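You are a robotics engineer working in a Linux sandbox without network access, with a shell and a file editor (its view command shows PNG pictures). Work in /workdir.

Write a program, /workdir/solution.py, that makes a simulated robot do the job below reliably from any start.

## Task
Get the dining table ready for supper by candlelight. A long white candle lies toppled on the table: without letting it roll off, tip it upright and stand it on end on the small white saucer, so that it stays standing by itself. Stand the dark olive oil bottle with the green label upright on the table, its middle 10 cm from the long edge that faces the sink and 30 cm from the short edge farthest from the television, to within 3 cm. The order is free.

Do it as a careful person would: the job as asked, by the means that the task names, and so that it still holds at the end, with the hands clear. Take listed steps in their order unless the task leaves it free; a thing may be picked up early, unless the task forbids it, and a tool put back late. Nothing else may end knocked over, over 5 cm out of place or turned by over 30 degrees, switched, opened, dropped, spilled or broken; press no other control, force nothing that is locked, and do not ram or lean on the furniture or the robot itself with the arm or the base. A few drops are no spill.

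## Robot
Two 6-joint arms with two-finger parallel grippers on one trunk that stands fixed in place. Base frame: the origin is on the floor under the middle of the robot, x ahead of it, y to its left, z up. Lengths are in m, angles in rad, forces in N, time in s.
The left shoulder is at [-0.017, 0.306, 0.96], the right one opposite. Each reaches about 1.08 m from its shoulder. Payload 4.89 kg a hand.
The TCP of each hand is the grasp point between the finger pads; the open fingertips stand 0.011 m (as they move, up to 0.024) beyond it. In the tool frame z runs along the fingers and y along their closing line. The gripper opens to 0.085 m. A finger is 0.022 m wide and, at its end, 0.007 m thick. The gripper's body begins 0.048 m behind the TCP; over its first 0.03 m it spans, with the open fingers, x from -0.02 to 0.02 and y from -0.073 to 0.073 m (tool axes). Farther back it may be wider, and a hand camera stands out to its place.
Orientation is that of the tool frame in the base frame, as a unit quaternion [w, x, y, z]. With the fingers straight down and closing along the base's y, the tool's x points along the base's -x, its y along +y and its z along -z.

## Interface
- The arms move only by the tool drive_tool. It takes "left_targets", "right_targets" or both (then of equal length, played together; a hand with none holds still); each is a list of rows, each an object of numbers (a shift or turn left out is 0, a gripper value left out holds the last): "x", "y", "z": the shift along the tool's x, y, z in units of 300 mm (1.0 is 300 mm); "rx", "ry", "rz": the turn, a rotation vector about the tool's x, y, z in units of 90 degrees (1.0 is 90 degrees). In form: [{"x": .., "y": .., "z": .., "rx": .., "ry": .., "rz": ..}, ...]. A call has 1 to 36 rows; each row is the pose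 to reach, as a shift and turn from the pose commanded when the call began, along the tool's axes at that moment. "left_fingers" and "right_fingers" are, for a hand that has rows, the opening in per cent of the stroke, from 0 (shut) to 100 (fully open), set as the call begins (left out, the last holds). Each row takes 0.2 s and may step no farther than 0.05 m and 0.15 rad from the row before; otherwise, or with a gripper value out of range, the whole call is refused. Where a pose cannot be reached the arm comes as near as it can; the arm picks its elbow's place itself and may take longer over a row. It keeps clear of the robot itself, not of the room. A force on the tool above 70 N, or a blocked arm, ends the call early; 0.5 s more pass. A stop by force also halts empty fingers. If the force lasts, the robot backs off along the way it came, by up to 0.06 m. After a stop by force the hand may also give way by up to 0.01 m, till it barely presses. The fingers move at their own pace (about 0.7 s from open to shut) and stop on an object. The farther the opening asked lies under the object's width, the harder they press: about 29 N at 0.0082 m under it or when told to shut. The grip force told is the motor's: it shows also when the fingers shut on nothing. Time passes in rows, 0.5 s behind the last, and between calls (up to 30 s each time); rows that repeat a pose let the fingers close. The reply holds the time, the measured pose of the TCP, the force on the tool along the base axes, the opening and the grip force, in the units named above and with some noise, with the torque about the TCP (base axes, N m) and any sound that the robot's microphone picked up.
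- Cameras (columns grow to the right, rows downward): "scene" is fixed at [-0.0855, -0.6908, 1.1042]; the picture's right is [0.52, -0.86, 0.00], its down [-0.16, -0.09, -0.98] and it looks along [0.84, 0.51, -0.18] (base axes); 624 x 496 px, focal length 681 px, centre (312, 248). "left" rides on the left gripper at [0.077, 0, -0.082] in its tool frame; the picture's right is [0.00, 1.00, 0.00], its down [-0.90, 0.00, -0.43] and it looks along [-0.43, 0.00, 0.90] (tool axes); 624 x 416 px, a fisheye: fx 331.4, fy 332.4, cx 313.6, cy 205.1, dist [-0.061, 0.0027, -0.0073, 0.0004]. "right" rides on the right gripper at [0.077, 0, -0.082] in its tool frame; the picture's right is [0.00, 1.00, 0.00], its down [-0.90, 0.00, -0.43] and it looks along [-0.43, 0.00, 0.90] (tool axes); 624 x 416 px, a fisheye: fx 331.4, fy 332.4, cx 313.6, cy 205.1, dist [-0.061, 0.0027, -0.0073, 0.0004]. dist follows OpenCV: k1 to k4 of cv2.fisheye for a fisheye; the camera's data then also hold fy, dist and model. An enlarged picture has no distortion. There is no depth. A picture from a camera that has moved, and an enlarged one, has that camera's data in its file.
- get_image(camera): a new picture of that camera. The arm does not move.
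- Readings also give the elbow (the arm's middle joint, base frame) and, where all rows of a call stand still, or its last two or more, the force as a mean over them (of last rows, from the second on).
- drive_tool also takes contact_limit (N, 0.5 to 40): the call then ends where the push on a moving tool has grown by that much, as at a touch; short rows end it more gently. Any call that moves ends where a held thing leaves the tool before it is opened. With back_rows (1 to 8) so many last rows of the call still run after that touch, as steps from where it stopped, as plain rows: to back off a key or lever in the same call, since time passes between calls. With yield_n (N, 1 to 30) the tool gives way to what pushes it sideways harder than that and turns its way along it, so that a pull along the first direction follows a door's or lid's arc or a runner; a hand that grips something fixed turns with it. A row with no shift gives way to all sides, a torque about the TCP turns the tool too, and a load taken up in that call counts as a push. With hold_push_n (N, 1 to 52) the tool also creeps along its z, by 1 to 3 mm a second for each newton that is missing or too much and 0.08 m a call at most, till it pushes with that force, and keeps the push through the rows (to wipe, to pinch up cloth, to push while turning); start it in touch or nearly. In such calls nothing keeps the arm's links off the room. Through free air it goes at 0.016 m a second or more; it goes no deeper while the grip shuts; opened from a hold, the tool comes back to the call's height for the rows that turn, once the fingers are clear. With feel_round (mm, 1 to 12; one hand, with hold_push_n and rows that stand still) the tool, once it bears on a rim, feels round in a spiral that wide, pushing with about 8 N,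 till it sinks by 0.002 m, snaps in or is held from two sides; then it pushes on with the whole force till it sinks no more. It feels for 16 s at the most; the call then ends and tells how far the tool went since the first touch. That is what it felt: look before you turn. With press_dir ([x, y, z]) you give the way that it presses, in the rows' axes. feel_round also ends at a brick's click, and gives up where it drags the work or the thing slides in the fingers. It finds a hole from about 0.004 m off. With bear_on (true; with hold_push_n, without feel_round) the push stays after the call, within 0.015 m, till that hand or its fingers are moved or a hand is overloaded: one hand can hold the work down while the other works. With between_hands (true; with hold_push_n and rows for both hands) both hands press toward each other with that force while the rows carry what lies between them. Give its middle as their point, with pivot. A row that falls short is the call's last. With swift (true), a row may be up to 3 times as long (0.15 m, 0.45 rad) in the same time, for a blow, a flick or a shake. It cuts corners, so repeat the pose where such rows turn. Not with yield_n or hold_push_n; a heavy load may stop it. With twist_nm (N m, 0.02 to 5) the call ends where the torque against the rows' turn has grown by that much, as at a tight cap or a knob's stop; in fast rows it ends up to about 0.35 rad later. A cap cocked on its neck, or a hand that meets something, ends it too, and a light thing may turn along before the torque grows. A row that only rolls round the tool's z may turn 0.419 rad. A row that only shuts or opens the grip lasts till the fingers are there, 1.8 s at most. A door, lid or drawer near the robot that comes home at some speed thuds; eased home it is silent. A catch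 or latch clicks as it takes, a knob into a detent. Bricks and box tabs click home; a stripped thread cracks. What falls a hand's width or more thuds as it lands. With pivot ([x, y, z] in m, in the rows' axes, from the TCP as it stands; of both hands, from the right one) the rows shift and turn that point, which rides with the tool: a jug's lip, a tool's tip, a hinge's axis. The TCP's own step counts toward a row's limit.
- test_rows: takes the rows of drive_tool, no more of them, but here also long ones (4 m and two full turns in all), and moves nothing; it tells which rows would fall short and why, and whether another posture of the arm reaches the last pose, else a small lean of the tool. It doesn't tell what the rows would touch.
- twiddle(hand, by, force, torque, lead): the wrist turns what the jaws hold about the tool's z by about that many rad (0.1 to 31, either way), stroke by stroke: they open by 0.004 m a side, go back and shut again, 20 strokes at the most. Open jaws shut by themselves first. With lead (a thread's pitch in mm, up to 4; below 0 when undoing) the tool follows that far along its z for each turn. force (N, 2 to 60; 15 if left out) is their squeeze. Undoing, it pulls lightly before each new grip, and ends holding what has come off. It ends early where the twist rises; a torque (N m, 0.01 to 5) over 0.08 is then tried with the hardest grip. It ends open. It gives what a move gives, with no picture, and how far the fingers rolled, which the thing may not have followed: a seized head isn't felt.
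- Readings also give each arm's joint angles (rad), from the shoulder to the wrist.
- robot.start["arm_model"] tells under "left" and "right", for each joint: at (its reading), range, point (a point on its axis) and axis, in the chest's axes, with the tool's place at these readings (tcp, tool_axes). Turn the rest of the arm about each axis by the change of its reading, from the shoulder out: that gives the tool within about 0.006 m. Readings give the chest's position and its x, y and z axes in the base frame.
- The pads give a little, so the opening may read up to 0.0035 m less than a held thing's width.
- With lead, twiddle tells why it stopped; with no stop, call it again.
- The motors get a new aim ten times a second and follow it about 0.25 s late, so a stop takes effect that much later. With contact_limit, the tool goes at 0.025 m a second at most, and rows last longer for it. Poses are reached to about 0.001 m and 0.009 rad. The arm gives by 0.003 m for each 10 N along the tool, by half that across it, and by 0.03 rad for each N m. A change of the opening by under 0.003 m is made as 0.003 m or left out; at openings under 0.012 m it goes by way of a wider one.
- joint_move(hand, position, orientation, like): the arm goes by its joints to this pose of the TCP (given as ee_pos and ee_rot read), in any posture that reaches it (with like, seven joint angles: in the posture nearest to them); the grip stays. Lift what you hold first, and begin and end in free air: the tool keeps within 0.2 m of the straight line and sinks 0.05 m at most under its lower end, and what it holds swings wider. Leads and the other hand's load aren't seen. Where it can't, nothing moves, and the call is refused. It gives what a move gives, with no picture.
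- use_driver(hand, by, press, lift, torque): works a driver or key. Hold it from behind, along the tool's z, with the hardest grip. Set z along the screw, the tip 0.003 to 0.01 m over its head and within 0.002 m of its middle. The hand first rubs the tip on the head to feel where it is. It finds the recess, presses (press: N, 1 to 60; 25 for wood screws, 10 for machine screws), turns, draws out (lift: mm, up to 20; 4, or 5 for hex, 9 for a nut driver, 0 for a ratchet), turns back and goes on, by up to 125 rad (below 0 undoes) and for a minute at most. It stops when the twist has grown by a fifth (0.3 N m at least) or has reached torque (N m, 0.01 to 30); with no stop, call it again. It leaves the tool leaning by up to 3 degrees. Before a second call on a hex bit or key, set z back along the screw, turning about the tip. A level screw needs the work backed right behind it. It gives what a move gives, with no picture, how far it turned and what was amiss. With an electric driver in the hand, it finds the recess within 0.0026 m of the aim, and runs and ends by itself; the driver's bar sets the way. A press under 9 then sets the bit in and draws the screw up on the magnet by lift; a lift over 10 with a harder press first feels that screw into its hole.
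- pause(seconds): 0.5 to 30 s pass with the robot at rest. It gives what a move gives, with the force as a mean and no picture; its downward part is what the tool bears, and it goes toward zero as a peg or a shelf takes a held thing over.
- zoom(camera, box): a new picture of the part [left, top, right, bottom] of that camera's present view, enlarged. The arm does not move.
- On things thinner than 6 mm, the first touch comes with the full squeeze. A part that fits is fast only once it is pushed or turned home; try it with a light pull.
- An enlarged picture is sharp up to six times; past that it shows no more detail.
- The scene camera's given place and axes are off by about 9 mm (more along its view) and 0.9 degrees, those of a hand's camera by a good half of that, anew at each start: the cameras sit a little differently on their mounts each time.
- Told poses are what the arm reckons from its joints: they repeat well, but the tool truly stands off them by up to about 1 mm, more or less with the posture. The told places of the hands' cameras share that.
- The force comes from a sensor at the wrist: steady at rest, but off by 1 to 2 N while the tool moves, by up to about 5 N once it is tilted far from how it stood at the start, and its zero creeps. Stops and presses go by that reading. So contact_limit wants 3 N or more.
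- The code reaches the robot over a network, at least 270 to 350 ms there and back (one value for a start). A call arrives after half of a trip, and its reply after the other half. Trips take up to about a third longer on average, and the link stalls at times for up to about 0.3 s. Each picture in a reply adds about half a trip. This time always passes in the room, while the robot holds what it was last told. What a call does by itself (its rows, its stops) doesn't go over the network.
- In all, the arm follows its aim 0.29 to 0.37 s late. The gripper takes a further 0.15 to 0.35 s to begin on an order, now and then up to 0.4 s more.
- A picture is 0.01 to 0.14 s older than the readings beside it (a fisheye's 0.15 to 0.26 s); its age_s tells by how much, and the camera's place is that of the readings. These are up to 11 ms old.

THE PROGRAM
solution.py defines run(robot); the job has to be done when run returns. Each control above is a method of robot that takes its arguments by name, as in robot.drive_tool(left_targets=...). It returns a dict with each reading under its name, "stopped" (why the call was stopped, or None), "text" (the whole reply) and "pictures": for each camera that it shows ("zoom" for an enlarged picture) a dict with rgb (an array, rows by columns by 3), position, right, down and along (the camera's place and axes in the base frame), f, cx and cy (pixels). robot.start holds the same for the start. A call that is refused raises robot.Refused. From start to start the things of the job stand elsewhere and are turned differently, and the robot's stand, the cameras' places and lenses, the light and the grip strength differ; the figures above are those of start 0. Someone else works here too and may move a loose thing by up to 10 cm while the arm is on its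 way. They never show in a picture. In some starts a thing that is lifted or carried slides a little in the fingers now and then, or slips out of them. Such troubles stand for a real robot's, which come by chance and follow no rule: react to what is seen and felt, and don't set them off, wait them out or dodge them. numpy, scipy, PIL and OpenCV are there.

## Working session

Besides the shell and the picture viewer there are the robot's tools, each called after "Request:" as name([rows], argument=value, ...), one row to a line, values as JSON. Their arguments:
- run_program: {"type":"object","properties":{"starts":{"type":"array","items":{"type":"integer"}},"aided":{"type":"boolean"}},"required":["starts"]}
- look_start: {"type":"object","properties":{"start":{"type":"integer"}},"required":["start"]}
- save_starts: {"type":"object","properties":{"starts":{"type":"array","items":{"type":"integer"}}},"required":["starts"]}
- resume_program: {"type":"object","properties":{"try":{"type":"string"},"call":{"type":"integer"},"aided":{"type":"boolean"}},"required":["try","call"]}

Start 0 reads:
time: 0.0
left_ee_pos: [0.4737, -0.0215, 1.1284]
left_ee_rot: [0.0, 0.0, 1.0, 0.0]
left_contact_force: [0.0, 0.0, 0.0]
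left_moment: [0.0, 0.0, 0.0]
left_width: 0.0851
left_gripper_force: 0.1
left_joint angles: [0.595, 0.234, 0.0, 1.346, 1.578, 1.571, 0.595]
left_elbow: [0.1369, 0.3591, 1.373]
right_ee_pos: [0.3892, -0.4891, 1.1372]
right_ee_rot: [0.0, 0.0, 1.0, 0.0]
right_contact_force: [0.0, 0.0, 0.0]
right_moment: [0.0, 0.0, 0.0]
right_width: 0.0851
right_gripper_force: 0.0
right_joint angles: [-0.618, -0.443, 0.0, 1.923, 1.482, 1.571, -0.618]
right_elbow: [-0.0839, -0.3091, 1.344]
chest position: [-0.0, 0.0, 0.96]
chest axes: [[1.0, 0.0002, 0.0], [-0.0002, 1.0, 0.0], [0.0, 0.0, 1.0]]
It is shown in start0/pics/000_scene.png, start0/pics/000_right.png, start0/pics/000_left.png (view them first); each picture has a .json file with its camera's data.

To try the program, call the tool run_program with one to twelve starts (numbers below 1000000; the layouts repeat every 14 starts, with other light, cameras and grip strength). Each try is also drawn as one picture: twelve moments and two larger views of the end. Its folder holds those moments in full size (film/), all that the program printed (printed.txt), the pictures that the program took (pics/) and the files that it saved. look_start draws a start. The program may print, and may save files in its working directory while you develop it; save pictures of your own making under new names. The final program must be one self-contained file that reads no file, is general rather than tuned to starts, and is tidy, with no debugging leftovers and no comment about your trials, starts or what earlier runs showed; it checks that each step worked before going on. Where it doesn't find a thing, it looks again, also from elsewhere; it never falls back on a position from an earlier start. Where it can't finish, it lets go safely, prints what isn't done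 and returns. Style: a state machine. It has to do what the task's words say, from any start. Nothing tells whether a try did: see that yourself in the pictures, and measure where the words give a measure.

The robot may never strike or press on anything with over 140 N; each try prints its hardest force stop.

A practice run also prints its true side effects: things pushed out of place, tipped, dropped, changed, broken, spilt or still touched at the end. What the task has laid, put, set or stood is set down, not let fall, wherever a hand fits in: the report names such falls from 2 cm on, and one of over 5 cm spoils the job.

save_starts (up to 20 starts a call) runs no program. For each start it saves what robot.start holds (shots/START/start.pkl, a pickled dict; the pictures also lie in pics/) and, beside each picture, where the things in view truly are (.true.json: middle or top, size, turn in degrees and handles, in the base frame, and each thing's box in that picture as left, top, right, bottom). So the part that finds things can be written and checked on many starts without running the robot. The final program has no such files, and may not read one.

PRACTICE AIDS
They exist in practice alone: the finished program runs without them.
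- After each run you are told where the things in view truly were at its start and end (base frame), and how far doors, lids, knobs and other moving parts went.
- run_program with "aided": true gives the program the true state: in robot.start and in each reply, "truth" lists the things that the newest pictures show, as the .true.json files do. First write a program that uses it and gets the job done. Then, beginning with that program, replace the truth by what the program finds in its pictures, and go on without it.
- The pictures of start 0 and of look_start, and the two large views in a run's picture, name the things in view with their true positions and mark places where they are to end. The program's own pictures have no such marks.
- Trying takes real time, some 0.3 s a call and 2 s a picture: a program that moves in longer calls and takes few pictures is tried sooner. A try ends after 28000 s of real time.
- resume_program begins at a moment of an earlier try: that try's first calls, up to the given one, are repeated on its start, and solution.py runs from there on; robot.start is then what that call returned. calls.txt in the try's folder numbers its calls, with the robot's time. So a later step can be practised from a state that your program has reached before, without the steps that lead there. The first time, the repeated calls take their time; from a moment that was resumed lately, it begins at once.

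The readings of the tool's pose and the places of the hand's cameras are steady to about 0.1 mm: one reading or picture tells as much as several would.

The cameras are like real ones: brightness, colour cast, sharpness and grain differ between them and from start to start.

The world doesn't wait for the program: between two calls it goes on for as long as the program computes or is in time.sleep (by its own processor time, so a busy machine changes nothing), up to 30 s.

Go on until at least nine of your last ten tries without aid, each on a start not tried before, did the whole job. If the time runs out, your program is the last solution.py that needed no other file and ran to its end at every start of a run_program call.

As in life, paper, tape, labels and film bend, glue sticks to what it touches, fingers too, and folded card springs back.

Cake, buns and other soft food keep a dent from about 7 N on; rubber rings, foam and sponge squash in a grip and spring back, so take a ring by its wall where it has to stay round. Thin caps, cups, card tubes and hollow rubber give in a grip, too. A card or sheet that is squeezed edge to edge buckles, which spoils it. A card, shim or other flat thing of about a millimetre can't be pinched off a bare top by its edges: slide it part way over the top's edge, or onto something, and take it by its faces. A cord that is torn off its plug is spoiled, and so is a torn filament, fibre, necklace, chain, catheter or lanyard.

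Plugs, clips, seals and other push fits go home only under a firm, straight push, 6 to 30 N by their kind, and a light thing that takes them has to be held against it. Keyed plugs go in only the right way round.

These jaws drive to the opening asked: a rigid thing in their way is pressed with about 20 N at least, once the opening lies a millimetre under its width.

```bash
cd /workdir; ls -laR . | head -50; cat start0/pics/*.json; nproc; free -g; python3 -c "import cv2, scipy, numpy; print(cv2.__version__, scipy.__version__, numpy.__version__)"; pip list 2>/dev/null
```

```text
.:
total 16
drwxr-xr-x  4 agent agent 4096 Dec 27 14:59 .
drwxr-xr-x 22 root  root  4096 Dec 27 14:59 ..
drwxr-xr-x  2 agent agent 4096 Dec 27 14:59 pics
drwxr-xr-x  3 agent agent 4096 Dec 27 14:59 start0

./pics:
total 8
drwxr-xr-x 2 agent agent 4096 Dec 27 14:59 .
drwxr-xr-x 4 agent agent 4096 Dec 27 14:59 ..

./start0:
total 12
drwxr-xr-x 3 agent agent 4096 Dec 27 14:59 .
drwxr-xr-x 4 agent agent 4096 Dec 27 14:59 ..
drwxr-xr-x 2 agent agent 4096 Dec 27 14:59 pics

./start0/pics:
total 1424
drwxr-xr-x 2 agent agent   4096 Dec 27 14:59 .
drwxr-xr-x 3 agent agent   4096 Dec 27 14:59 ..
-rw-r--r-- 1 agent agent    272 Jan  1  1970 000_left.json
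-rw-r--r-- 1 agent agent 448707 Jan  1  1970 000_left.png
-rw-r--r-- 1 agent agent    269 Jan  1  1970 000_right.json
-rw-r--r-- 1 agent agent 441964 Jan  1  1970 000_right.png
-rw-r--r-- 1 agent agent    199 Jan  1  1970 000_scene.json
-rw-r--r-- 1 agent agent 541698 Jan  1  1970 000_scene.png
{"position": [0.3976, -0.0217, 1.2088], "right": [-0.0005, 1.0, 0.0003], "down": [0.9028, 0.0003, 0.4301], "along": [0.4301, 0.0005, -0.9028], "f": 331.4, "cx": 313.6, "cy": 205.1, "fy": 332.4, "dist": [-0.061, 0.0027, -0.0073, 0.0004], "model": "fisheye", "age_s": 0.241}{"position": [0.3122, -0.4889, 1.2183], "right": [-0.0005, 1.0, 0.0], "down": [0.9027, 0.0004, 0.4301], "along": [0.4301, 0.0003, -0.9027], "f": 331.4, "cx": 313.6, "cy": 205.1, "fy": 332.4, "dist": [-0.061, 0.0027, -0.0073, 0.0004], "model": "fisheye", "age_s": 0.229}{"position": [-0.0855, -0.6908, 1.1042], "right": [0.5169, -0.856, 0.0], "down": [-0.1552, -0.0937, -0.9834], "along": [0.8419, 0.5083, -0.1813], "f": 681.4, "cx": 312.0, "cy": 248.0, "age_s": 0.116}2
               total        used        free      shared  buff/cache   available
Mem:               3           0           3           0           0           3
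Swap:              0           0           0
4.12.0 1.16.1 2.3.5
```

View /workdir/start0/pics/000_scene.png

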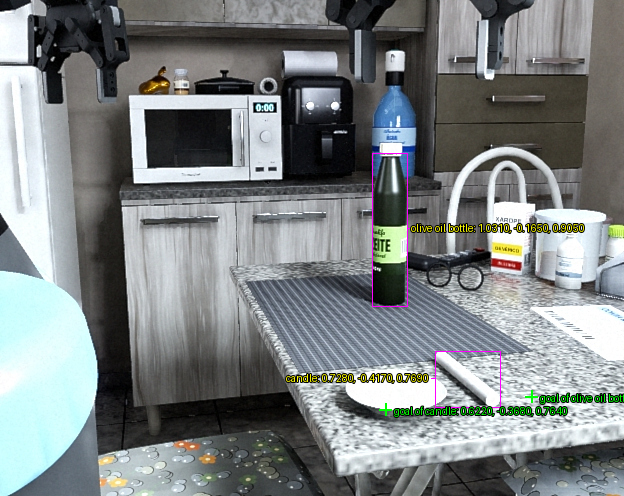

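View /workdir/start0/pics/000_right.png

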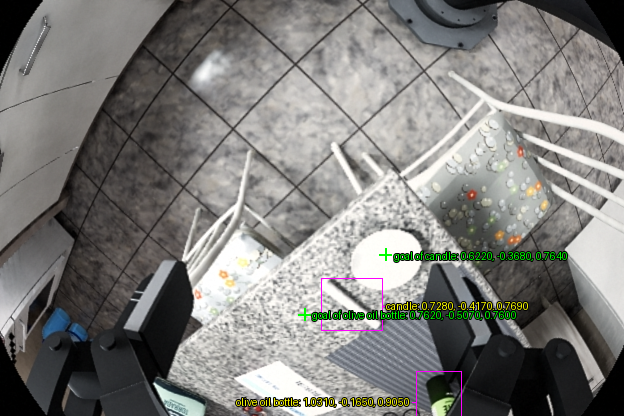

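View /workdir/start0/pics/000_left.png

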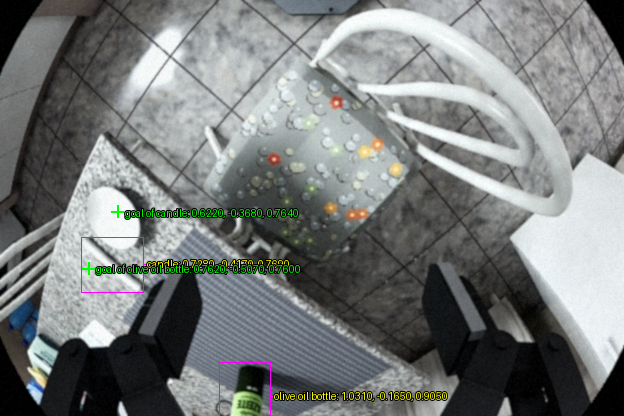

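Request:
save_starts(starts=[0,1,2,3,4,5,6,7,8,9,10,11,12,13])

```text
shots/0: start.pkl, pics/000_scene.true.json, pics/000_right.true.json, pics/000_left.true.json
shots/1: start.pkl, pics/000_scene.true.json, pics/000_right.true.json, pics/000_left.true.json
shots/2: start.pkl, pics/000_scene.true.json, pics/000_right.true.json, pics/000_left.true.json
shots/3: start.pkl, pics/000_scene.true.json, pics/000_right.true.json, pics/000_left.true.json
shots/4: start.pkl, pics/000_scene.true.json, pics/000_right.true.json, pics/000_left.true.json
shots/5: start.pkl, pics/000_scene.true.json, pics/000_right.true.json, pics/000_left.true.json
shots/6: start.pkl, pics/000_scene.true.json, pics/000_right.true.json, pics/000_left.true.json
shots/7: start.pkl, pics/000_scene.true.json, pics/000_right.true.json, pics/000_left.true.json
shots/8: start.pkl, pics/000_scene.true.json, pics/000_right.true.json, pics/000_left.true.json
shots/9: start.pkl, pics/000_scene.true.json, pics/000_right.true.json, pics/000_left.true.json
shots/10: start.pkl, pics/000_scene.true.json, pics/000_right.true.json, pics/000_left.true.json
shots/11: start.pkl, pics/000_scene.true.json, pics/000_right.true.json, pics/000_left.true.json
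shots/12: start.pkl, pics/000_scene.true.json, pics/000_right.true.json, pics/000_left.true.json
shots/13: start.pkl, pics/000_scene.true.json, pics/000_right.true.json, pics/000_left.true.json
```

Request:
look_start(start=1)

```text
time: 0.0
left_ee_pos: [0.5027, 0.4352, 1.0451]
left_ee_rot: [0.0, 0.0, 1.0, 0.0]
left_contact_force: [0.0, 0.0, 0.0]
left_moment: [0.0, 0.0, 0.0]
left_width: 0.0853
left_gripper_force: 0.0
left_joint angles: [-0.342, -0.138, 0.0, 1.951, 1.813, 1.571, -0.342]
left_elbow: [0.0071, 0.394, 1.381]
right_ee_pos: [0.4737, -0.007, 1.1058]
right_ee_rot: [0.001, -0.001, 1.0, 0.0]
right_contact_force: [0.0, 0.0, 0.0]
right_moment: [0.0, 0.0, 0.0]
right_width: 0.0853
right_gripper_force: 0.1
right_joint angles: [0.553, 0.183, 0.0, 1.463, 1.649, 1.571, 0.552]
right_elbow: [0.1219, -0.3731, 1.3779]
chest position: [0.0, 0.0, 0.9601]
chest axes: [[1.0, -0.0002, 0.0], [0.0002, 1.0, 0.0], [0.0, 0.0, 1.0]]
pictures: runs/002_start1/pics/000_scene.png, runs/002_start1/pics/000_right.png, runs/002_start1/pics/000_left.png
```

```bash
cd /workdir; ls shots/0 shots/0/pics; cat shots/0/pics/*.true.json; python3 -c "
import pickle
d=pickle.load(open('shots/0/start.pkl','rb'))
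for k,v in d.items():
    if k=='pictures':
        for c,p in v.items(): print(c,{a:(b if a!='rgb' else b.shape) for a,b in p.items()})
    else: print(k,repr(v))
"
python3 -c "
from PIL import Image
import numpy as np
for name,h in (('scene',496),('right',416),('left',416)):
  for part in range(2):
    W=Image.new('RGB',(624*3,h*3))
    for k,i in enumerate(range(part*7,part*7+7)):
        W.paste(Image.open(f'shots/{i}/pics/000_{name}.png'),((k%3)*624,(k//3)*h))
    W.save(f'pics/m_{name}{part}.png')
"
```

```text
shots/0:
pics
start.pkl

shots/0/pics:
000_left.json
000_left.png
000_left.true.json
000_right.json
000_right.png
000_right.true.json
000_scene.json
000_scene.png
000_scene.true.json
{"time_s": 0.0, "things": [{"name": "candle", "centre": [0.728, -0.417, 0.769], "size": [0.15, 0.018, 0.018], "yaw": -135.0, "tilt": 0, "foot_top_z": [0.76, 0.778], "box": [81, 237, 143, 292]}, {"name": "saucer", "top": [0.622, -0.368, 0.764], "size": [0.059, 0.059], "yaw": -135.0}, {"name": "olive oil bottle", "centre": [1.031, -0.165, 0.905], "size": [0.062, 0.062, 0.288], "yaw": -114.0, "tilt": 0, "foot_top_z": [0.761, 1.049], "box": [219, 362, 270, 432]}, {"name": "dining table", "top": [1.28, -0.516, 0.76], "size": [0.88, 1.3], "yaw": -135.0}]}{"time_s": 0.0, "things": [{"name": "candle", "centre": [0.728, -0.417, 0.769], "size": [0.15, 0.018, 0.018], "yaw": -135.0, "tilt": 0, "foot_top_z": [0.76, 0.778], "box": [321, 278, 382, 330]}, {"name": "saucer", "top": [0.622, -0.368, 0.764], "size": [0.059, 0.059], "yaw": -135.0}, {"name": "olive oil bottle", "centre": [1.031, -0.165, 0.905], "size": [0.062, 0.062, 0.288], "yaw": -114.0, "tilt": 0, "foot_top_z": [0.761, 1.049], "box": [416, 371, 461, 431]}, {"name": "dining table", "top": [1.28, -0.516, 0.76], "size": [0.88, 1.3],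 "yaw": -135.0}]}{"time_s": 0.0, "things": [{"name": "candle", "centre": [0.728, -0.417, 0.769], "size": [0.15, 0.018, 0.018], "yaw": -135.0, "tilt": 0, "foot_top_z": [0.76, 0.778], "box": [435, 351, 500, 407]}, {"name": "saucer", "top": [0.622, -0.368, 0.764], "size": [0.059, 0.059], "yaw": -135.0}, {"name": "olive oil bottle", "centre": [1.031, -0.165, 0.905], "size": [0.062, 0.062, 0.288], "yaw": -114.0, "tilt": 0, "foot_top_z": [0.761, 1.049], "box": [372, 153, 407, 306]}, {"name": "dining table", "top": [1.28, -0.516, 0.76], "size": [0.88, 1.3], "yaw": -135.0}]}stopped None
text 'time: 0.0\nleft_ee_pos: [0.4737, -0.0215, 1.1284]\nleft_ee_rot: [0.0, 0.0, 1.0, 0.0]\nleft_contact_force: [0.0, 0.0, 0.0]\nleft_moment: [0.0, 0.0, 0.0]\nleft_width: 0.0851\nleft_gripper_force: 0.1\nleft_joint angles: [0.595, 0.234, 0.0, 1.346, 1.578, 1.571, 0.595]\nleft_elbow: [0.1369, 0.3591, 1.373]\nright_ee_pos: [0.3892, -0.4891, 1.1372]\nright_ee_rot: [0.0, 0.0, 1.0, 0.0]\nright_contact_force: [0.0, 0.0, 0.0]\nright_moment: [0.0, 0.0, 0.0]\nright_width: 0.0851\nright_gripper_force: 0.0\nright_joint angles: [-0.618, -0.443, 0.0, 1.923, 1.482, 1.571, -0.618]\nright_elbow: [-0.0839, -0.3091, 1.344]\nchest position: [-0.0, 0.0, 0.96]\nchest axes: [[1.0, 0.0002, 0.0], [-0.0002, 1.0, 0.0], [0.0, 0.0, 1.0]]'
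time 0.0
left_ee_pos [0.4737, -0.0215, 1.1284]
left_ee_rot [0.0, 0.0, 1.0, 0.0]
left_contact_force [0.0, 0.0, 0.0]
left_moment [0.0, 0.0, 0.0]
left_width 0.0851
left_gripper_force 0.1
left_joint angles [0.595, 0.234, 0.0, 1.346, 1.578, 1.571, 0.595]
left_elbow [0.1369, 0.3591, 1.373]
right_ee_pos [0.3892, -0.4891, 1.1372]
right_ee_rot [0.0, 0.0, 1.0, 0.0]
right_contact_force [0.0, 0.0, 0.0]
right_moment [0.0, 0.0, 0.0]
right_width 0.0851
right_gripper_force 0.0
right_joint angles [-0.618, -0.443, 0.0, 1.923, 1.482, 1.571, -0.618]
right_elbow [-0.0839, -0.3091, 1.344]
chest position [-0.0, 0.0, 0.96]
chest axes [[1.0, 0.0002, 0.0], [-0.0002, 1.0, 0.0], [0.0, 0.0, 1.0]]
scene {'position': array([-0.0855, -0.6908,  1.1042]), 'right': array([ 0.5169, -0.856 ,  0.    ]), 'down': array([-0.1552, -0.0937, -0.9834]), 'along': array([ 0.8419,  0.5083, -0.1813]), 'f': 681.4, 'cx': 312.0, 'cy': 248.0, 'age_s': 0.116, 'rgb': (496, 624, 3)}
right {'position': array([ 0.3122, -0.4889,  1.2183]), 'right': array([-5.e-04,  1.e+00,  0.e+00]), 'down': array([9.027e-01, 4.000e-04, 4.301e-01]), 'along': array([ 4.301e-01,  3.000e-04, -9.027e-01]), 'f': 331.4, 'cx': 313.6, 'cy': 205.1, 'fy': 332.4, 'dist': array([-0.061 ,  0.0027, -0.0073,  0.0004]), 'model': 'fisheye', 'age_s': 0.229, 'rgb': (416, 624, 3)}
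left {'position': array([ 0.3976, -0.0217,  1.2088]), 'right': array([-5.e-04,  1.e+00,  3.e-04]), 'down': array([9.028e-01, 3.000e-04, 4.301e-01]), 'along': array([ 4.301e-01,  5.000e-04, -9.028e-01]), 'f': 331.4, 'cx': 313.6, 'cy': 205.1, 'fy': 332.4, 'dist': array([-0.061 ,  0.0027, -0.0073,  0.0004]), 'model': 'fisheye', 'age_s': 0.241, 'rgb': (416, 624, 3)}
arm_model {'left': {'at': [0.59498, 0.23353, 0.0, 1.34513, 1.57813, 1.5708, 0.59481], 'range': [[-2.96706, 2.96706], [-1.65806, 1.95477], [0.0, 0.0], [0.03491, 2.86234], [-1.15192, 4.76475], [-2.96706, 2.96706], [-3.05433, 3.05433]], 'point': [[0.06, 0.42, 0.0], [-0.0173, 0.3057, 0.0], [-0.0173, 0.3057, 0.0], [0.1375, 0.3591, 0.4135], [0.4622, 0.1394, 0.4104], [0.391, 0.0342, 0.4104], [0.4738, -0.0218, 0.3104]], 'axis': [[0.0, 0.0, -1.0], [0.5604, 0.8282, 0.0], [0.0, 0.0, 0.0], [0.5604, 0.8282, 0.0], [-0.5604, -0.8282, 0.0], [0.8282, -0.5604, -0.0004], [0.0003, -0.0002, 1.0]], 'slides': [False, False, False, False, False, False, False], 'tcp': [0.4737, -0.0218, 0.1684], 'tool_axes': [[-1.0, 0.0001, 0.0003], [0.0001, 1.0, 0.0002], [-0.0003, 0.0002, -1.0]]}, 'right': {'at': [-0.61785, -0.44262, 0.0, 1.92335, 1.48091, 1.57062, -0.6175], 'range': [[-2.96706, 2.96706], [-1.65806, 1.95477], [0.0, 0.0], [0.03491, 2.86234], [-1.15192, 4.76475], [-2.96706, 2.96706], [-3.05433, 3.05433]], 'point': [[0.06, -0.42, 0.0], [0.1399, -0.3075, 0.0], [0.1399, -0.3075, 0.0], [-0.0843, -0.3089, 0.384], [0.2339, -0.535, 0.4193], [0.3075, -0.4315, 0.4193], [0.389, -0.4894, 0.3193]], 'axis': [[0.0, 0.0, 1.0], [0.5792, 0.8152, 0.0], [0.0, 0.0, 0.0], [0.5792, 0.8152, 0.0], [-0.5792, -0.8152, 0.0], [-0.8152, 0.5792, -0.0001], [0.0001, 0.0, -1.0]], 'slides': [False, False, False, False, False, False, False], 'tcp': [0.389, -0.4894, 0.1772],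 'tool_axes': [[-1.0, 0.0003, -0.0001], [0.0003, 1.0, 0.0], [0.0001, 0.0, -1.0]]}}
```

View /workdir/pics/m_scene0.png

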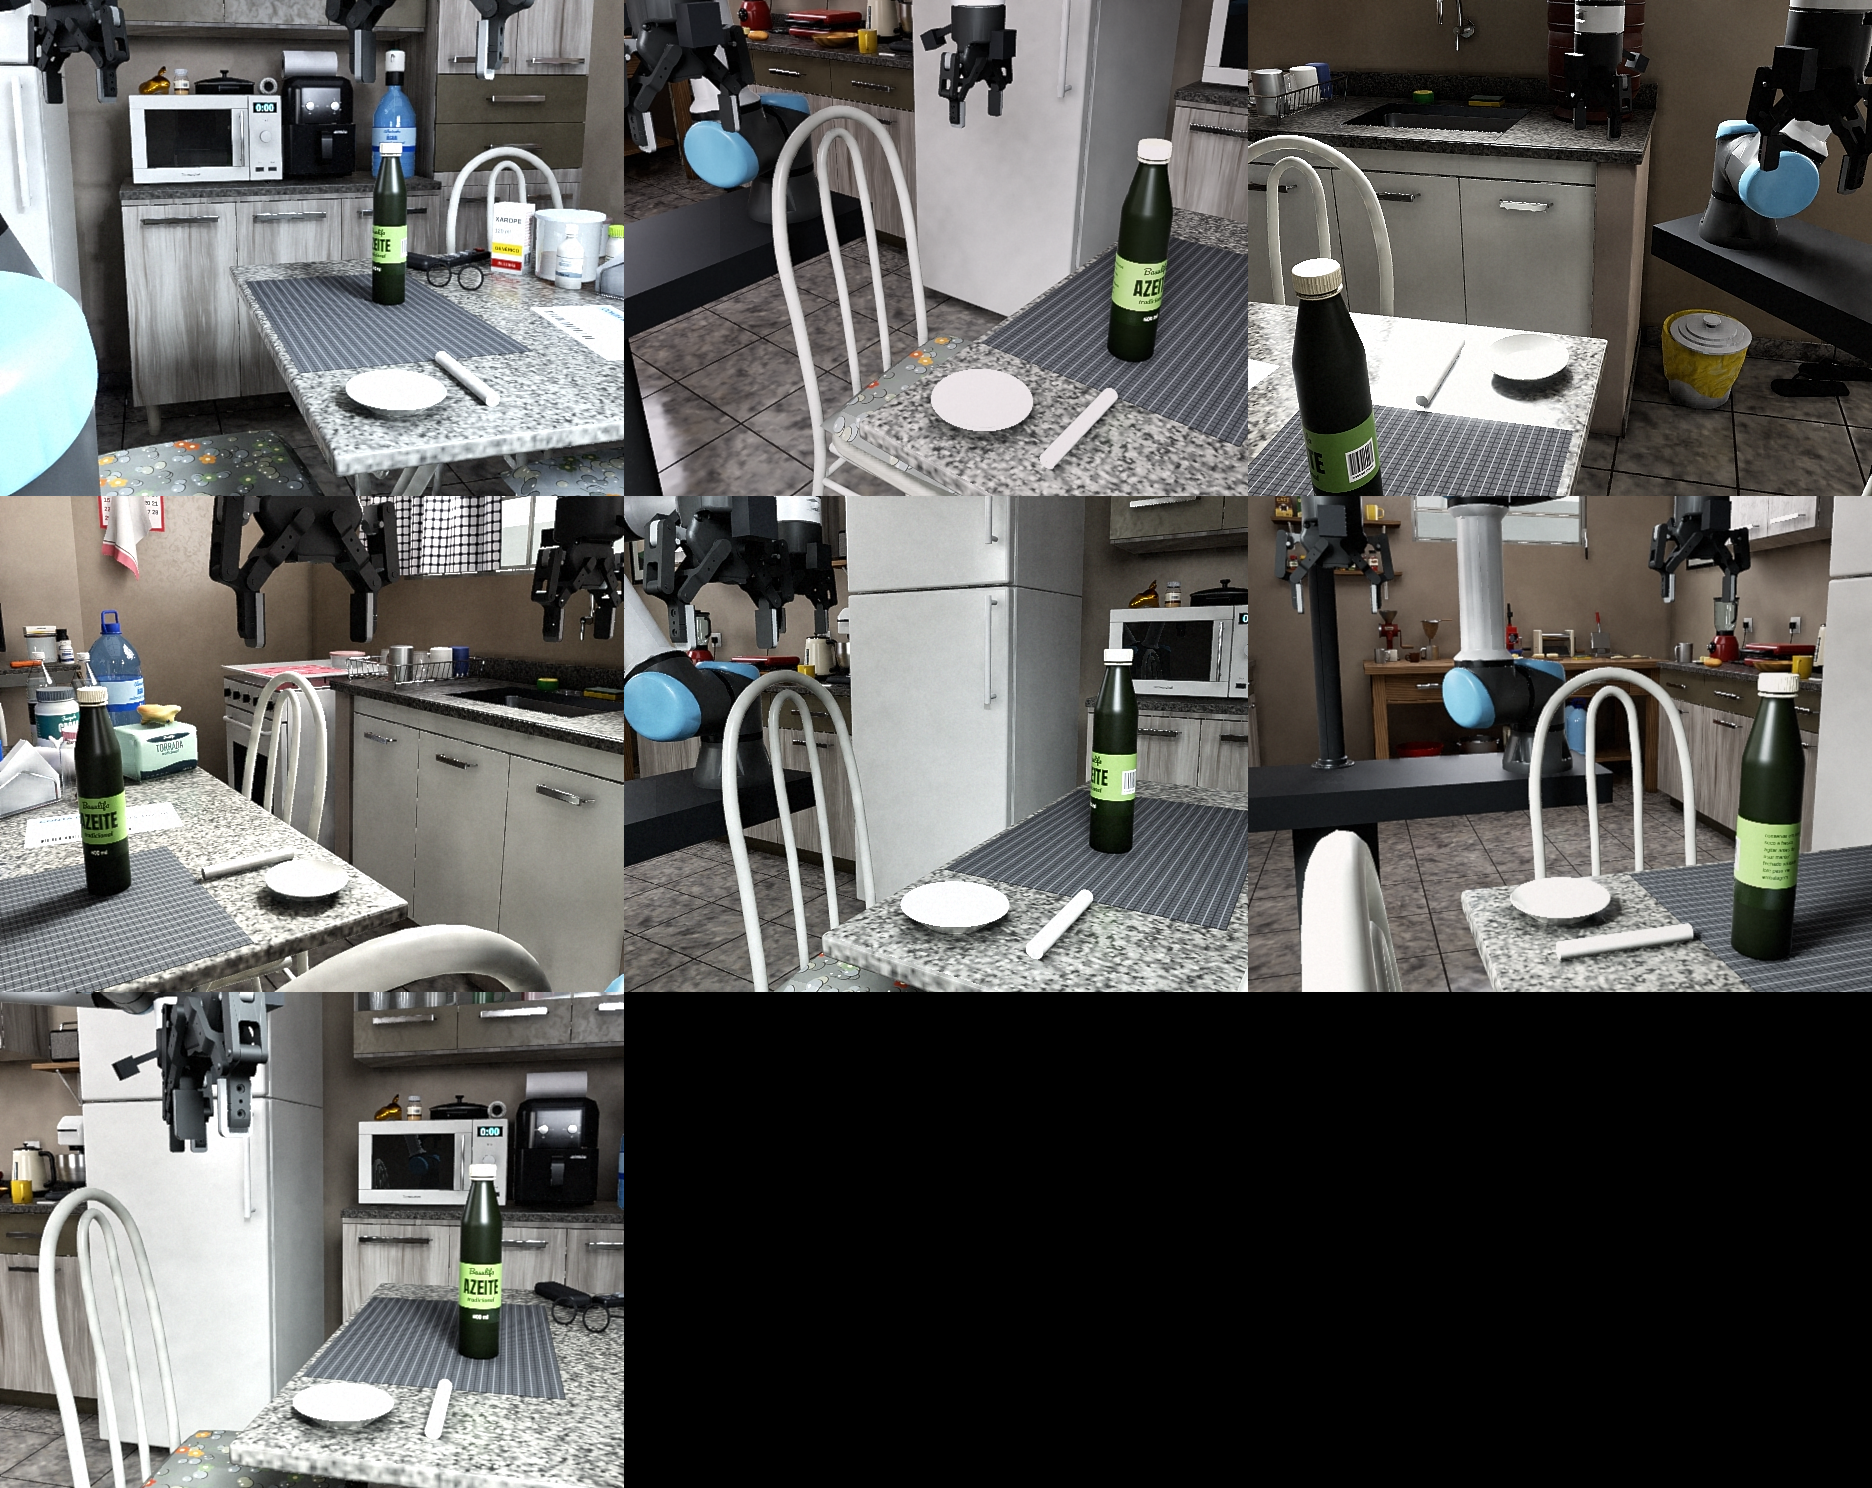

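View /workdir/pics/m_scene1.png

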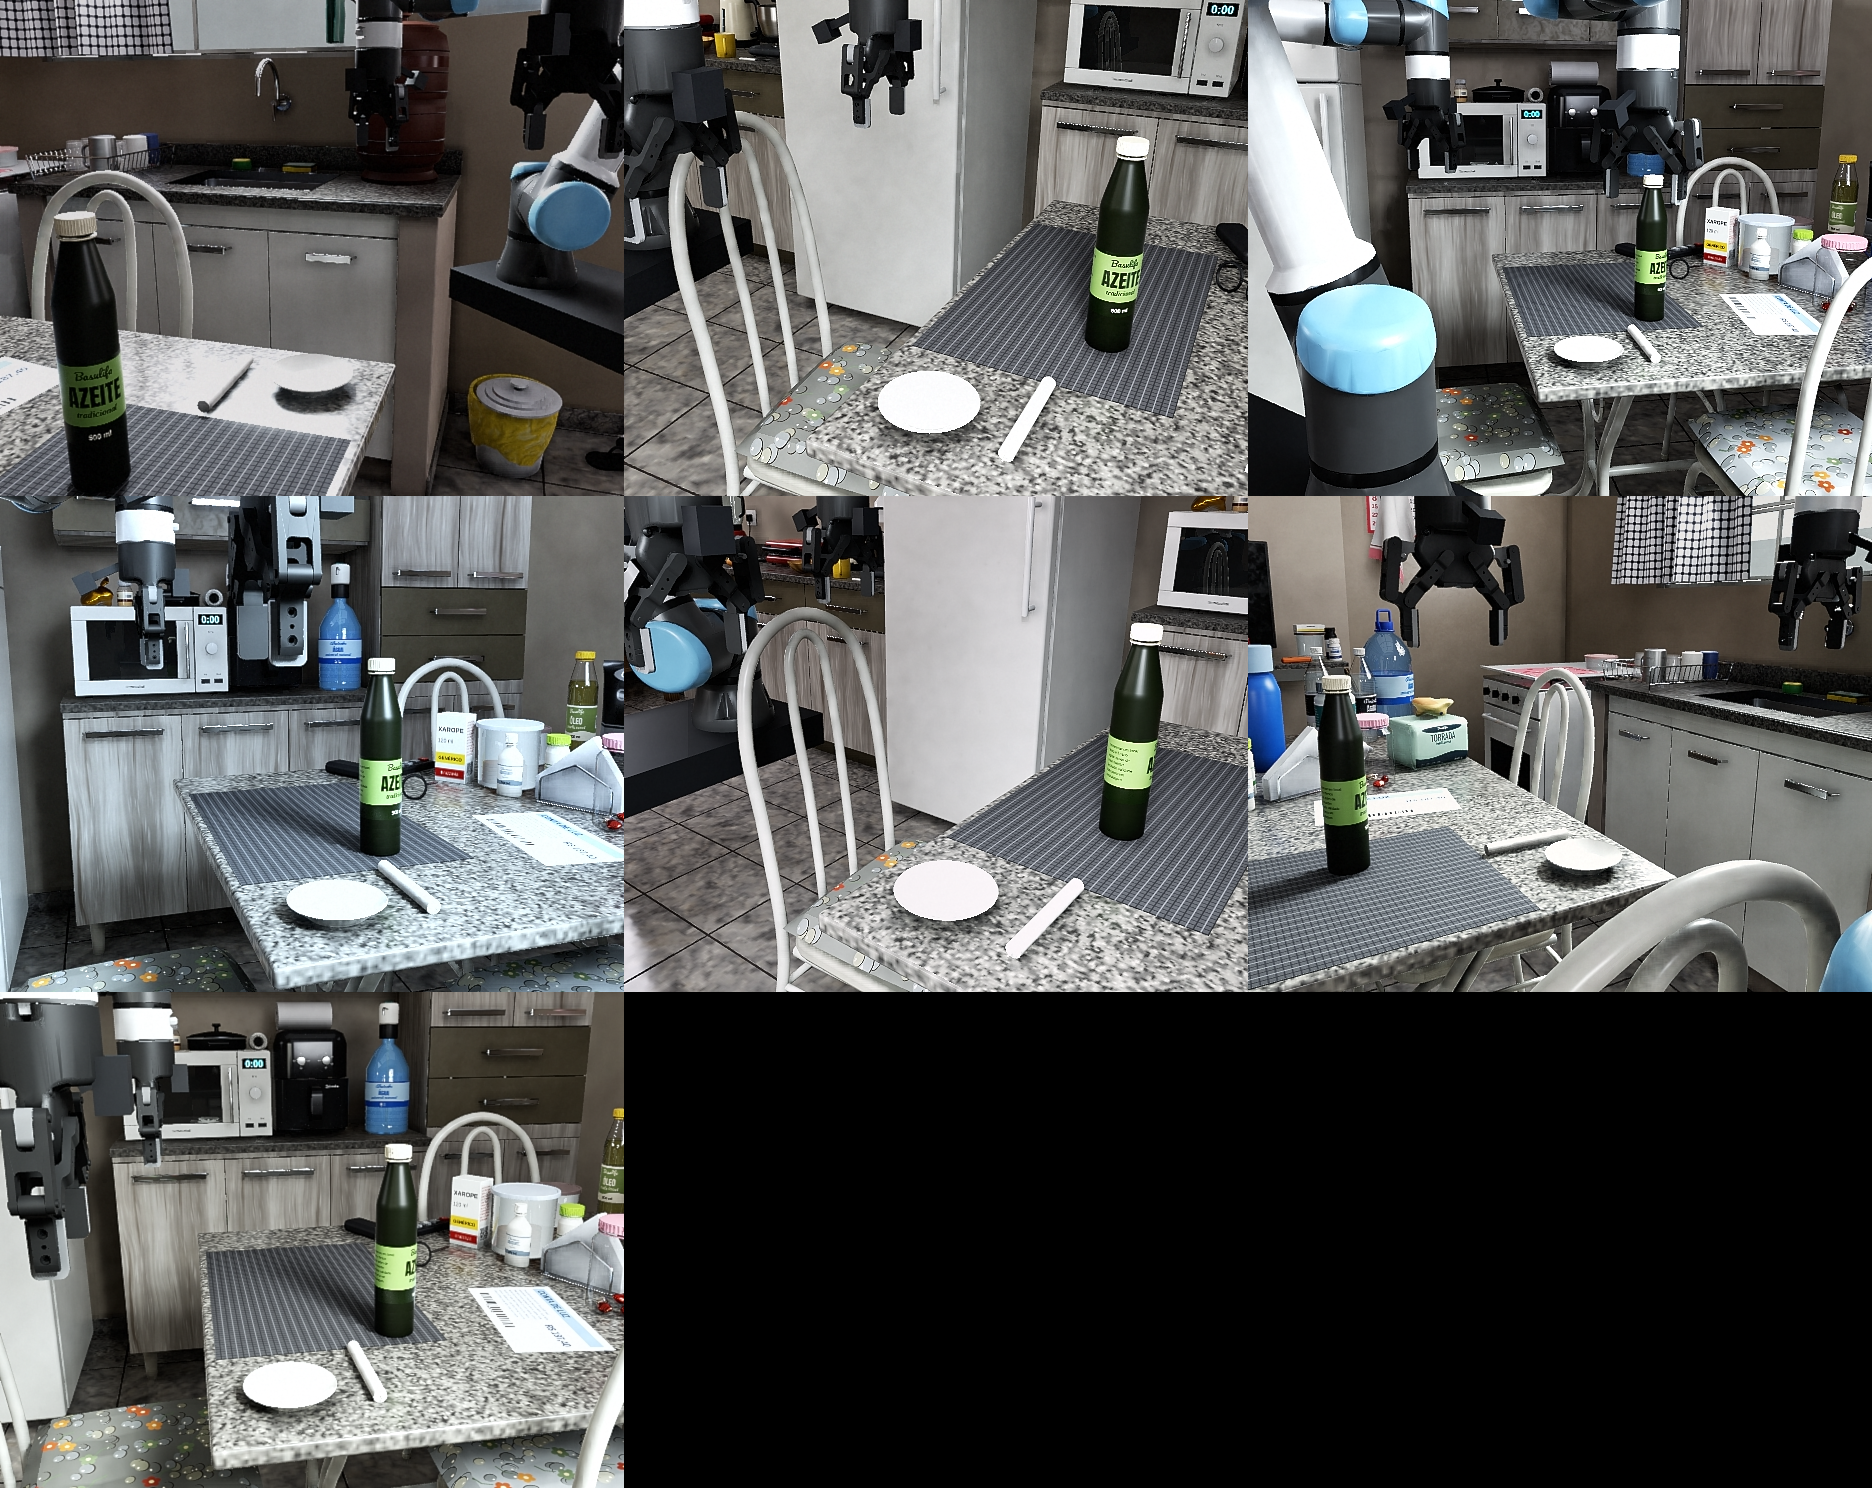

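View /workdir/pics/m_right0.png

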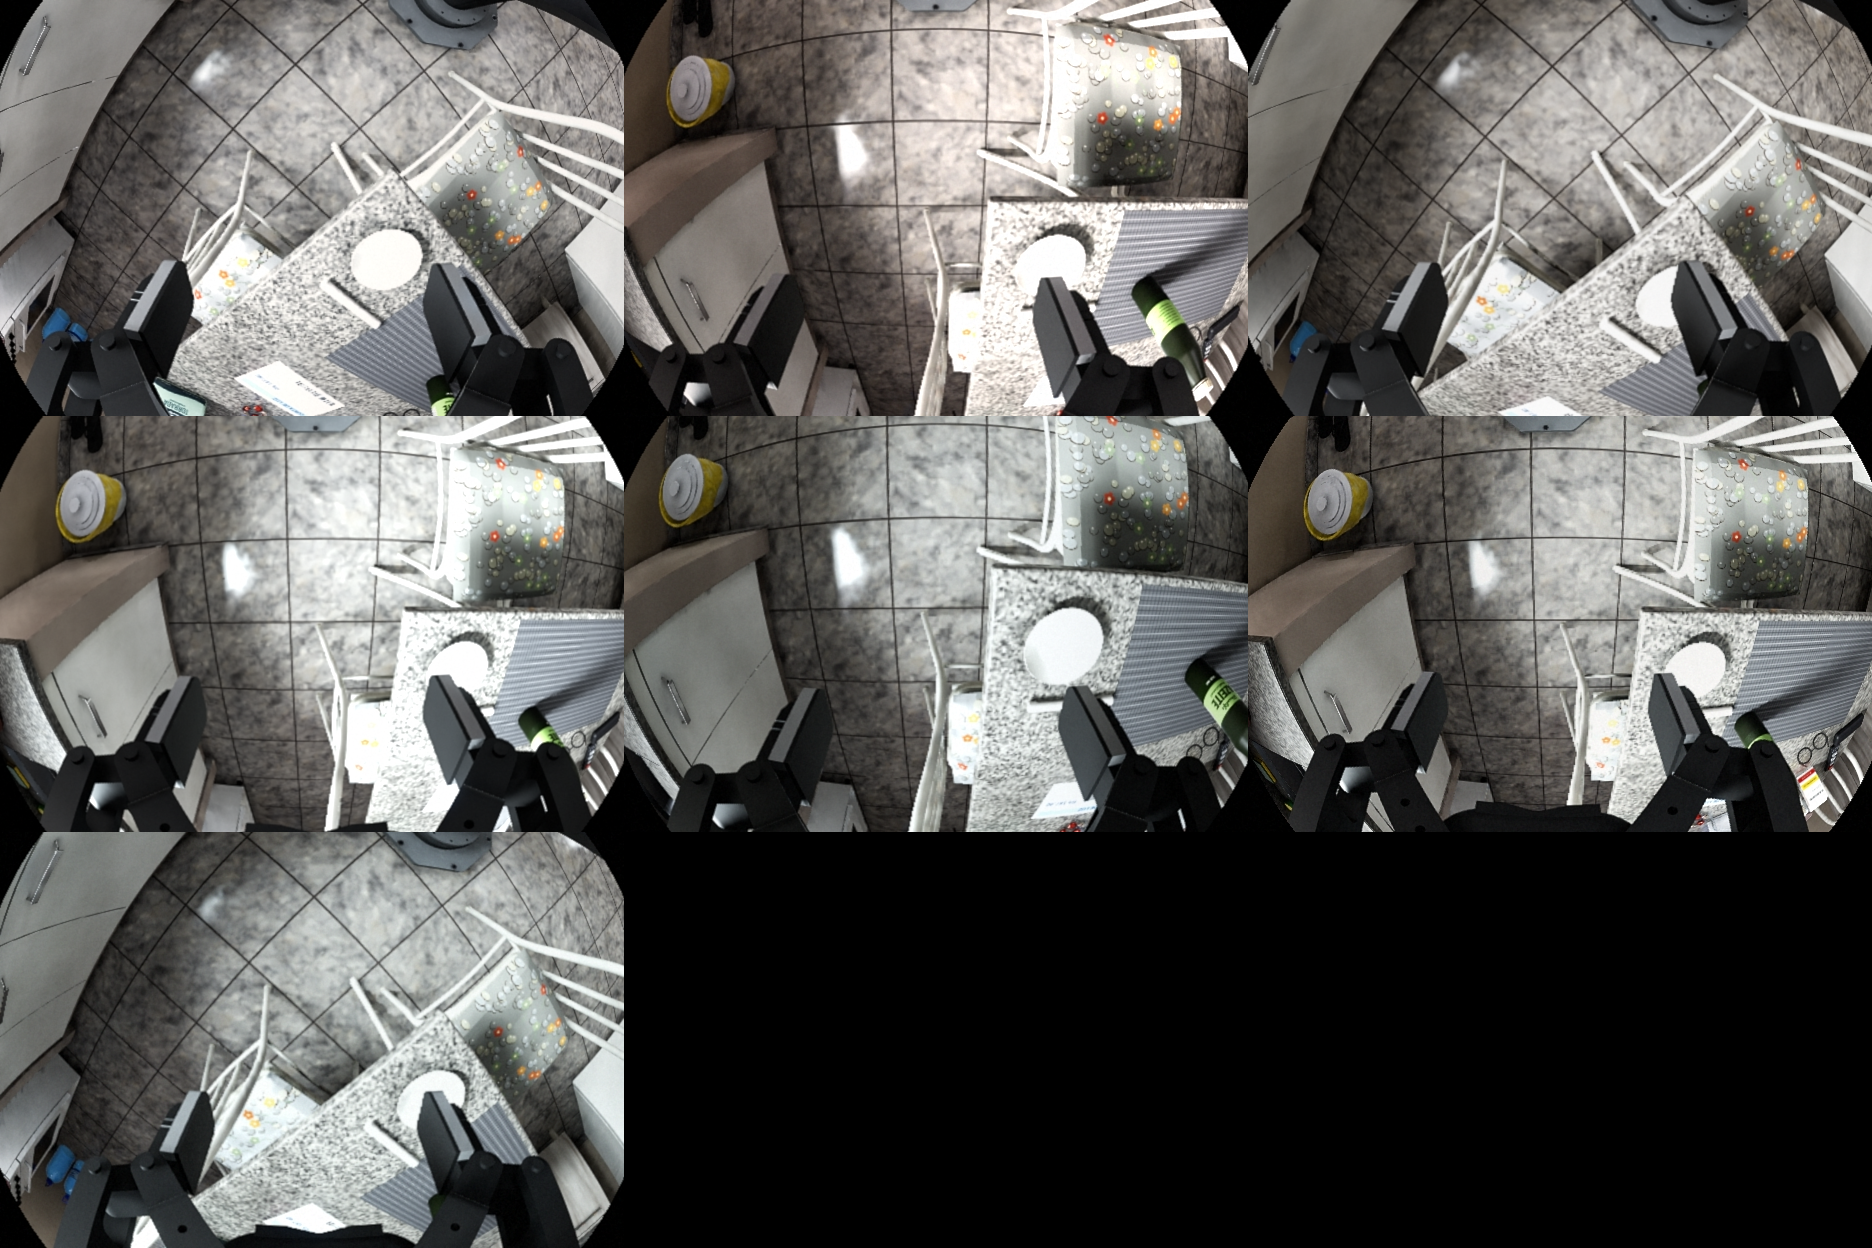

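View /workdir/pics/m_left0.png

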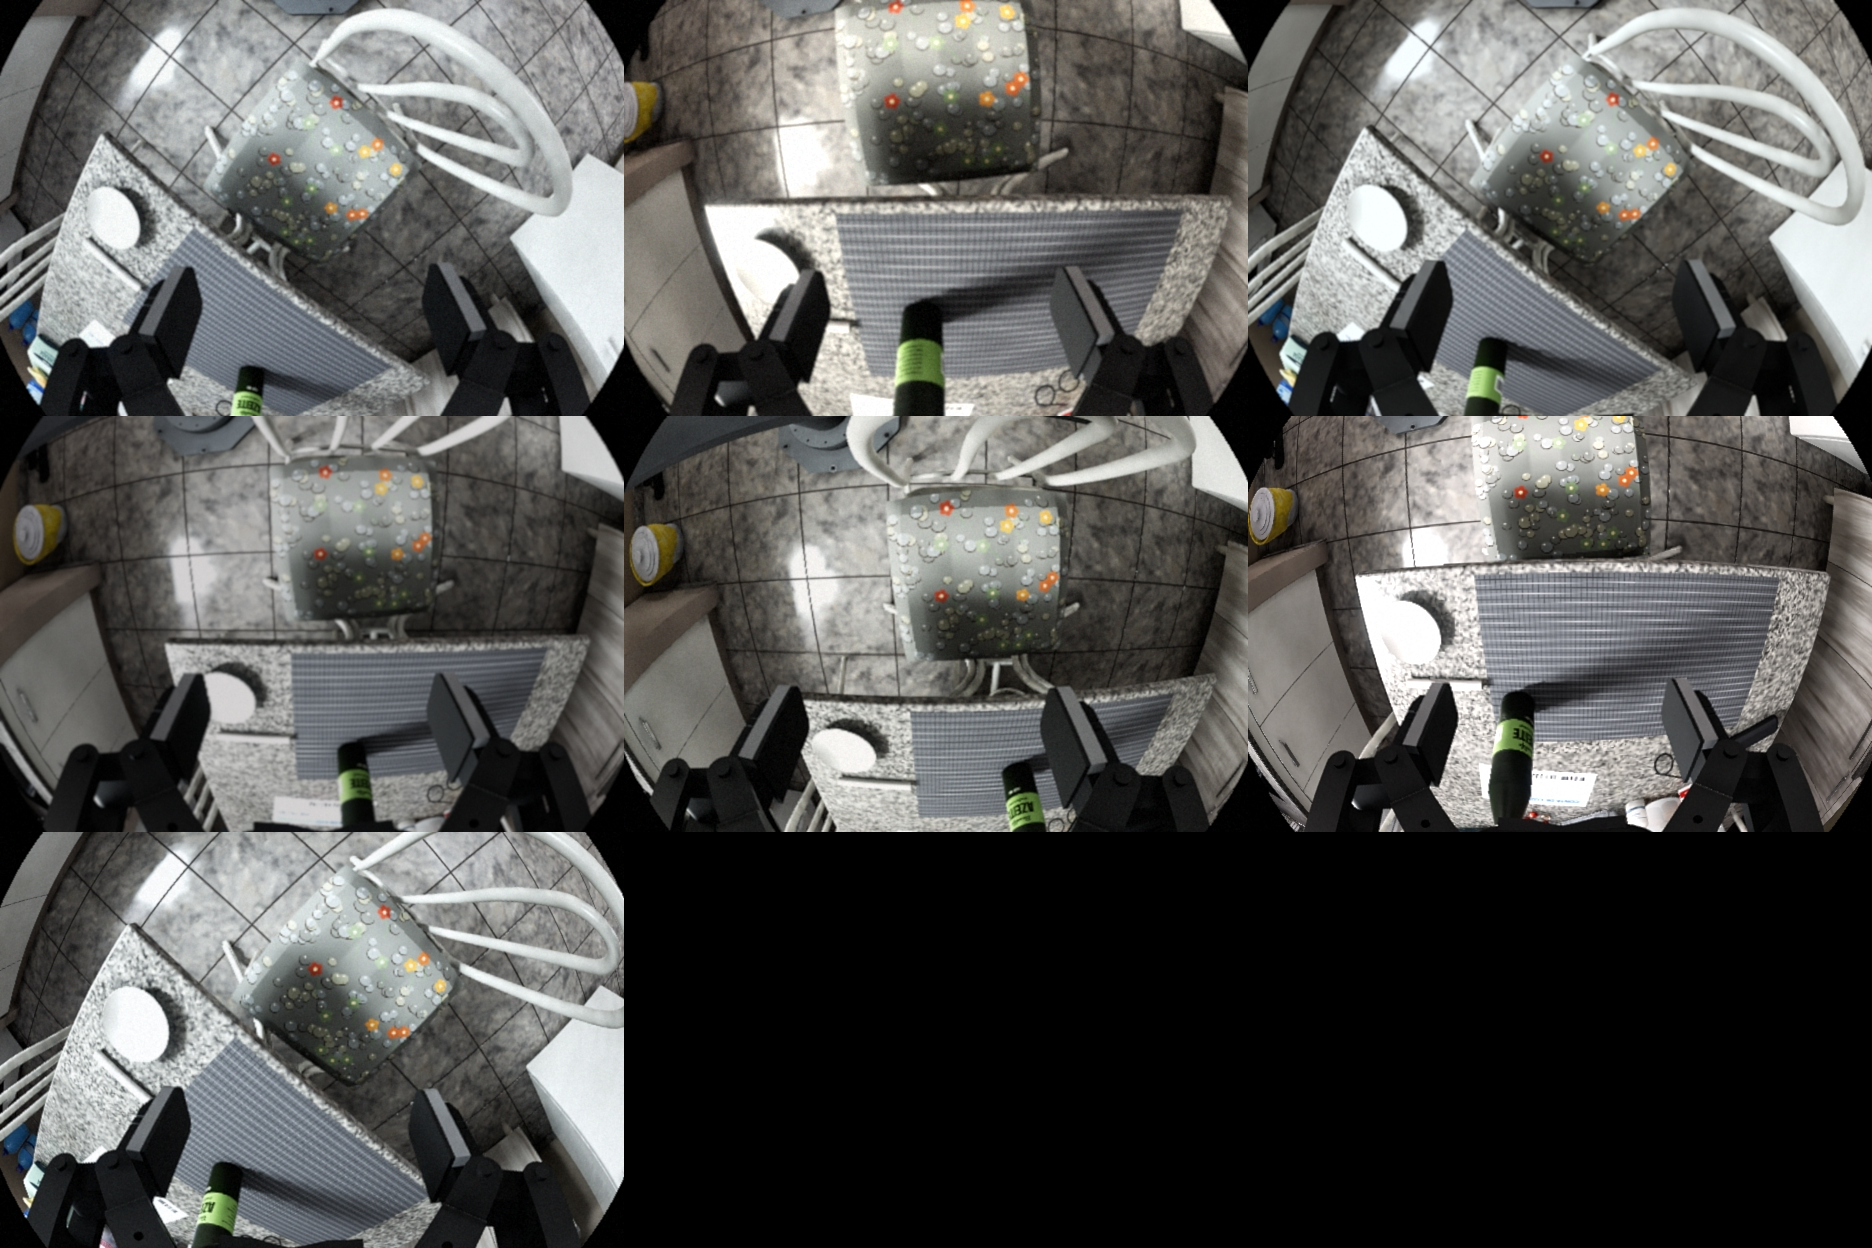

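```bash
cd /workdir; cat > tr.py <<'E'
import json,pickle,glob,sys,numpy as np
np.set_printoptions(precision=3,suppress=True,linewidth=200)
def truth(i):
    T={}
    for f in glob.glob(f'/workdir/shots/{i}/pics/*.true.json'):
        for t in json.load(open(f))['things']: T[t['name']]=t
    return T
def frame(T):
    t=T['dining table']; a=np.radians(t['yaw']); ex=np.array([np.cos(a),np.sin(a)]); ey=np.array([-ex[1],ex[0]])
    c=np.array(t['top'][:2])+ex*0.44-ey*0.65
    return c,ey,-ex
if __name__=='__main__':
  for i in map(int,sys.argv[1:]):
    T=truth(i); d=pickle.load(open(f'shots/{i}/start.pkl','rb'))
    c,u,v=frame(T)
    loc=lambda p: np.array([(np.array(p[:2])-c)@u,(np.array(p[:2])-c)@v])
    y=T['dining table']['yaw']
    print(i,'corner',c,'yaw',y,T['dining table']['top'][2],T['dining table']['size'],'robot',loc([0,0]),'cand',loc(T['candle']['centre']),T['candle']['yaw']-y,T['candle']['size'],'sauc',loc(T['saucer']['top']),T['saucer']['size'],'bot',loc(T['olive oil bottle']['centre']),T['olive oil bottle']['size'],list(T) if len(T)>4 else '')
    print('     L',d['left_ee_pos'],loc(d['left_ee_pos']),'R',d['right_ee_pos'],loc(d['right_ee_pos']),'cam',d['pictures']['scene']['position'],d['pictures']['scene']['f'],d['pictures']['left']['f'],d['pictures']['right']['f'], 'bot',T['olive oil bottle']['centre'], 'chest',d['chest position'])
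E
python3 tr.py 0 1 2 3 4 5 6 7 8 9 10 11 12 13
```

```text
0 corner [ 0.509 -0.368] yaw -135.0 0.76 [0.88, 1.3] robot [-0.62 -0.1 ] cand [0.19 0.12] 0.0 [0.15, 0.018, 0.018] sauc [0.08  0.079] [0.059, 0.059] bot [0.226 0.512] [0.062, 0.062, 0.288] 
     L [0.4737, -0.0215, 1.1284] [-0.27  0.22] R [0.3892, -0.4891, 1.1372] [ 0.001 -0.171] cam [-0.086 -0.691  1.104] 681.4 331.4 331.4 bot [1.031, -0.165, 0.905] chest [-0.0, 0.0, 0.96]Traceback (most recent call last):
  File "/workdir/tr.py", line 15, in <module>
    c,u,v=frame(T)
          ~~~~~^^^
  File "/workdir/tr.py", line 9, in frame
    t=T['dining table']; a=np.radians(t['yaw']); ex=np.array([np.cos(a),np.sin(a)]); ey=np.array([-ex[1],ex[0]])
      ~^^^^^^^^^^^^^^^^
KeyError: 'dining table'
```

```bash
cd /workdir; python3 -c "
from tr import *
for i in range(14):
    T=truth(i); d=pickle.load(open(f'shots/{i}/start.pkl','rb'))
    print(i,[(k,v.get('centre',v.get('top')),v['yaw'],v['size']) for k,v in T.items()])
    print('     L',d['left_ee_pos'],'R',d['right_ee_pos'],'cam',d['pictures']['scene']['position'],d['pictures']['scene']['f'],d['pictures']['left']['f'],d['pictures']['right']['f'])
"
```

```text
0 [('candle', [0.728, -0.417, 0.769], -135.0, [0.15, 0.018, 0.018]), ('saucer', [0.622, -0.368, 0.764], -135.0, [0.059, 0.059]), ('olive oil bottle', [1.031, -0.165, 0.905], -114.0, [0.062, 0.062, 0.288]), ('dining table', [1.28, -0.516, 0.76], -135.0, [0.88, 1.3])]
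     L [0.4737, -0.0215, 1.1284] R [0.3892, -0.4891, 1.1372] cam [-0.086 -0.691  1.104] 681.4 331.4 331.4Traceback (most recent call last):
  File "<string>", line 5, in <module>
    print(i,[(k,v.get('centre',v.get('top')),v['yaw'],v['size']) for k,v in T.items()])
                                             ~^^^^^^^
KeyError: 'yaw'
```

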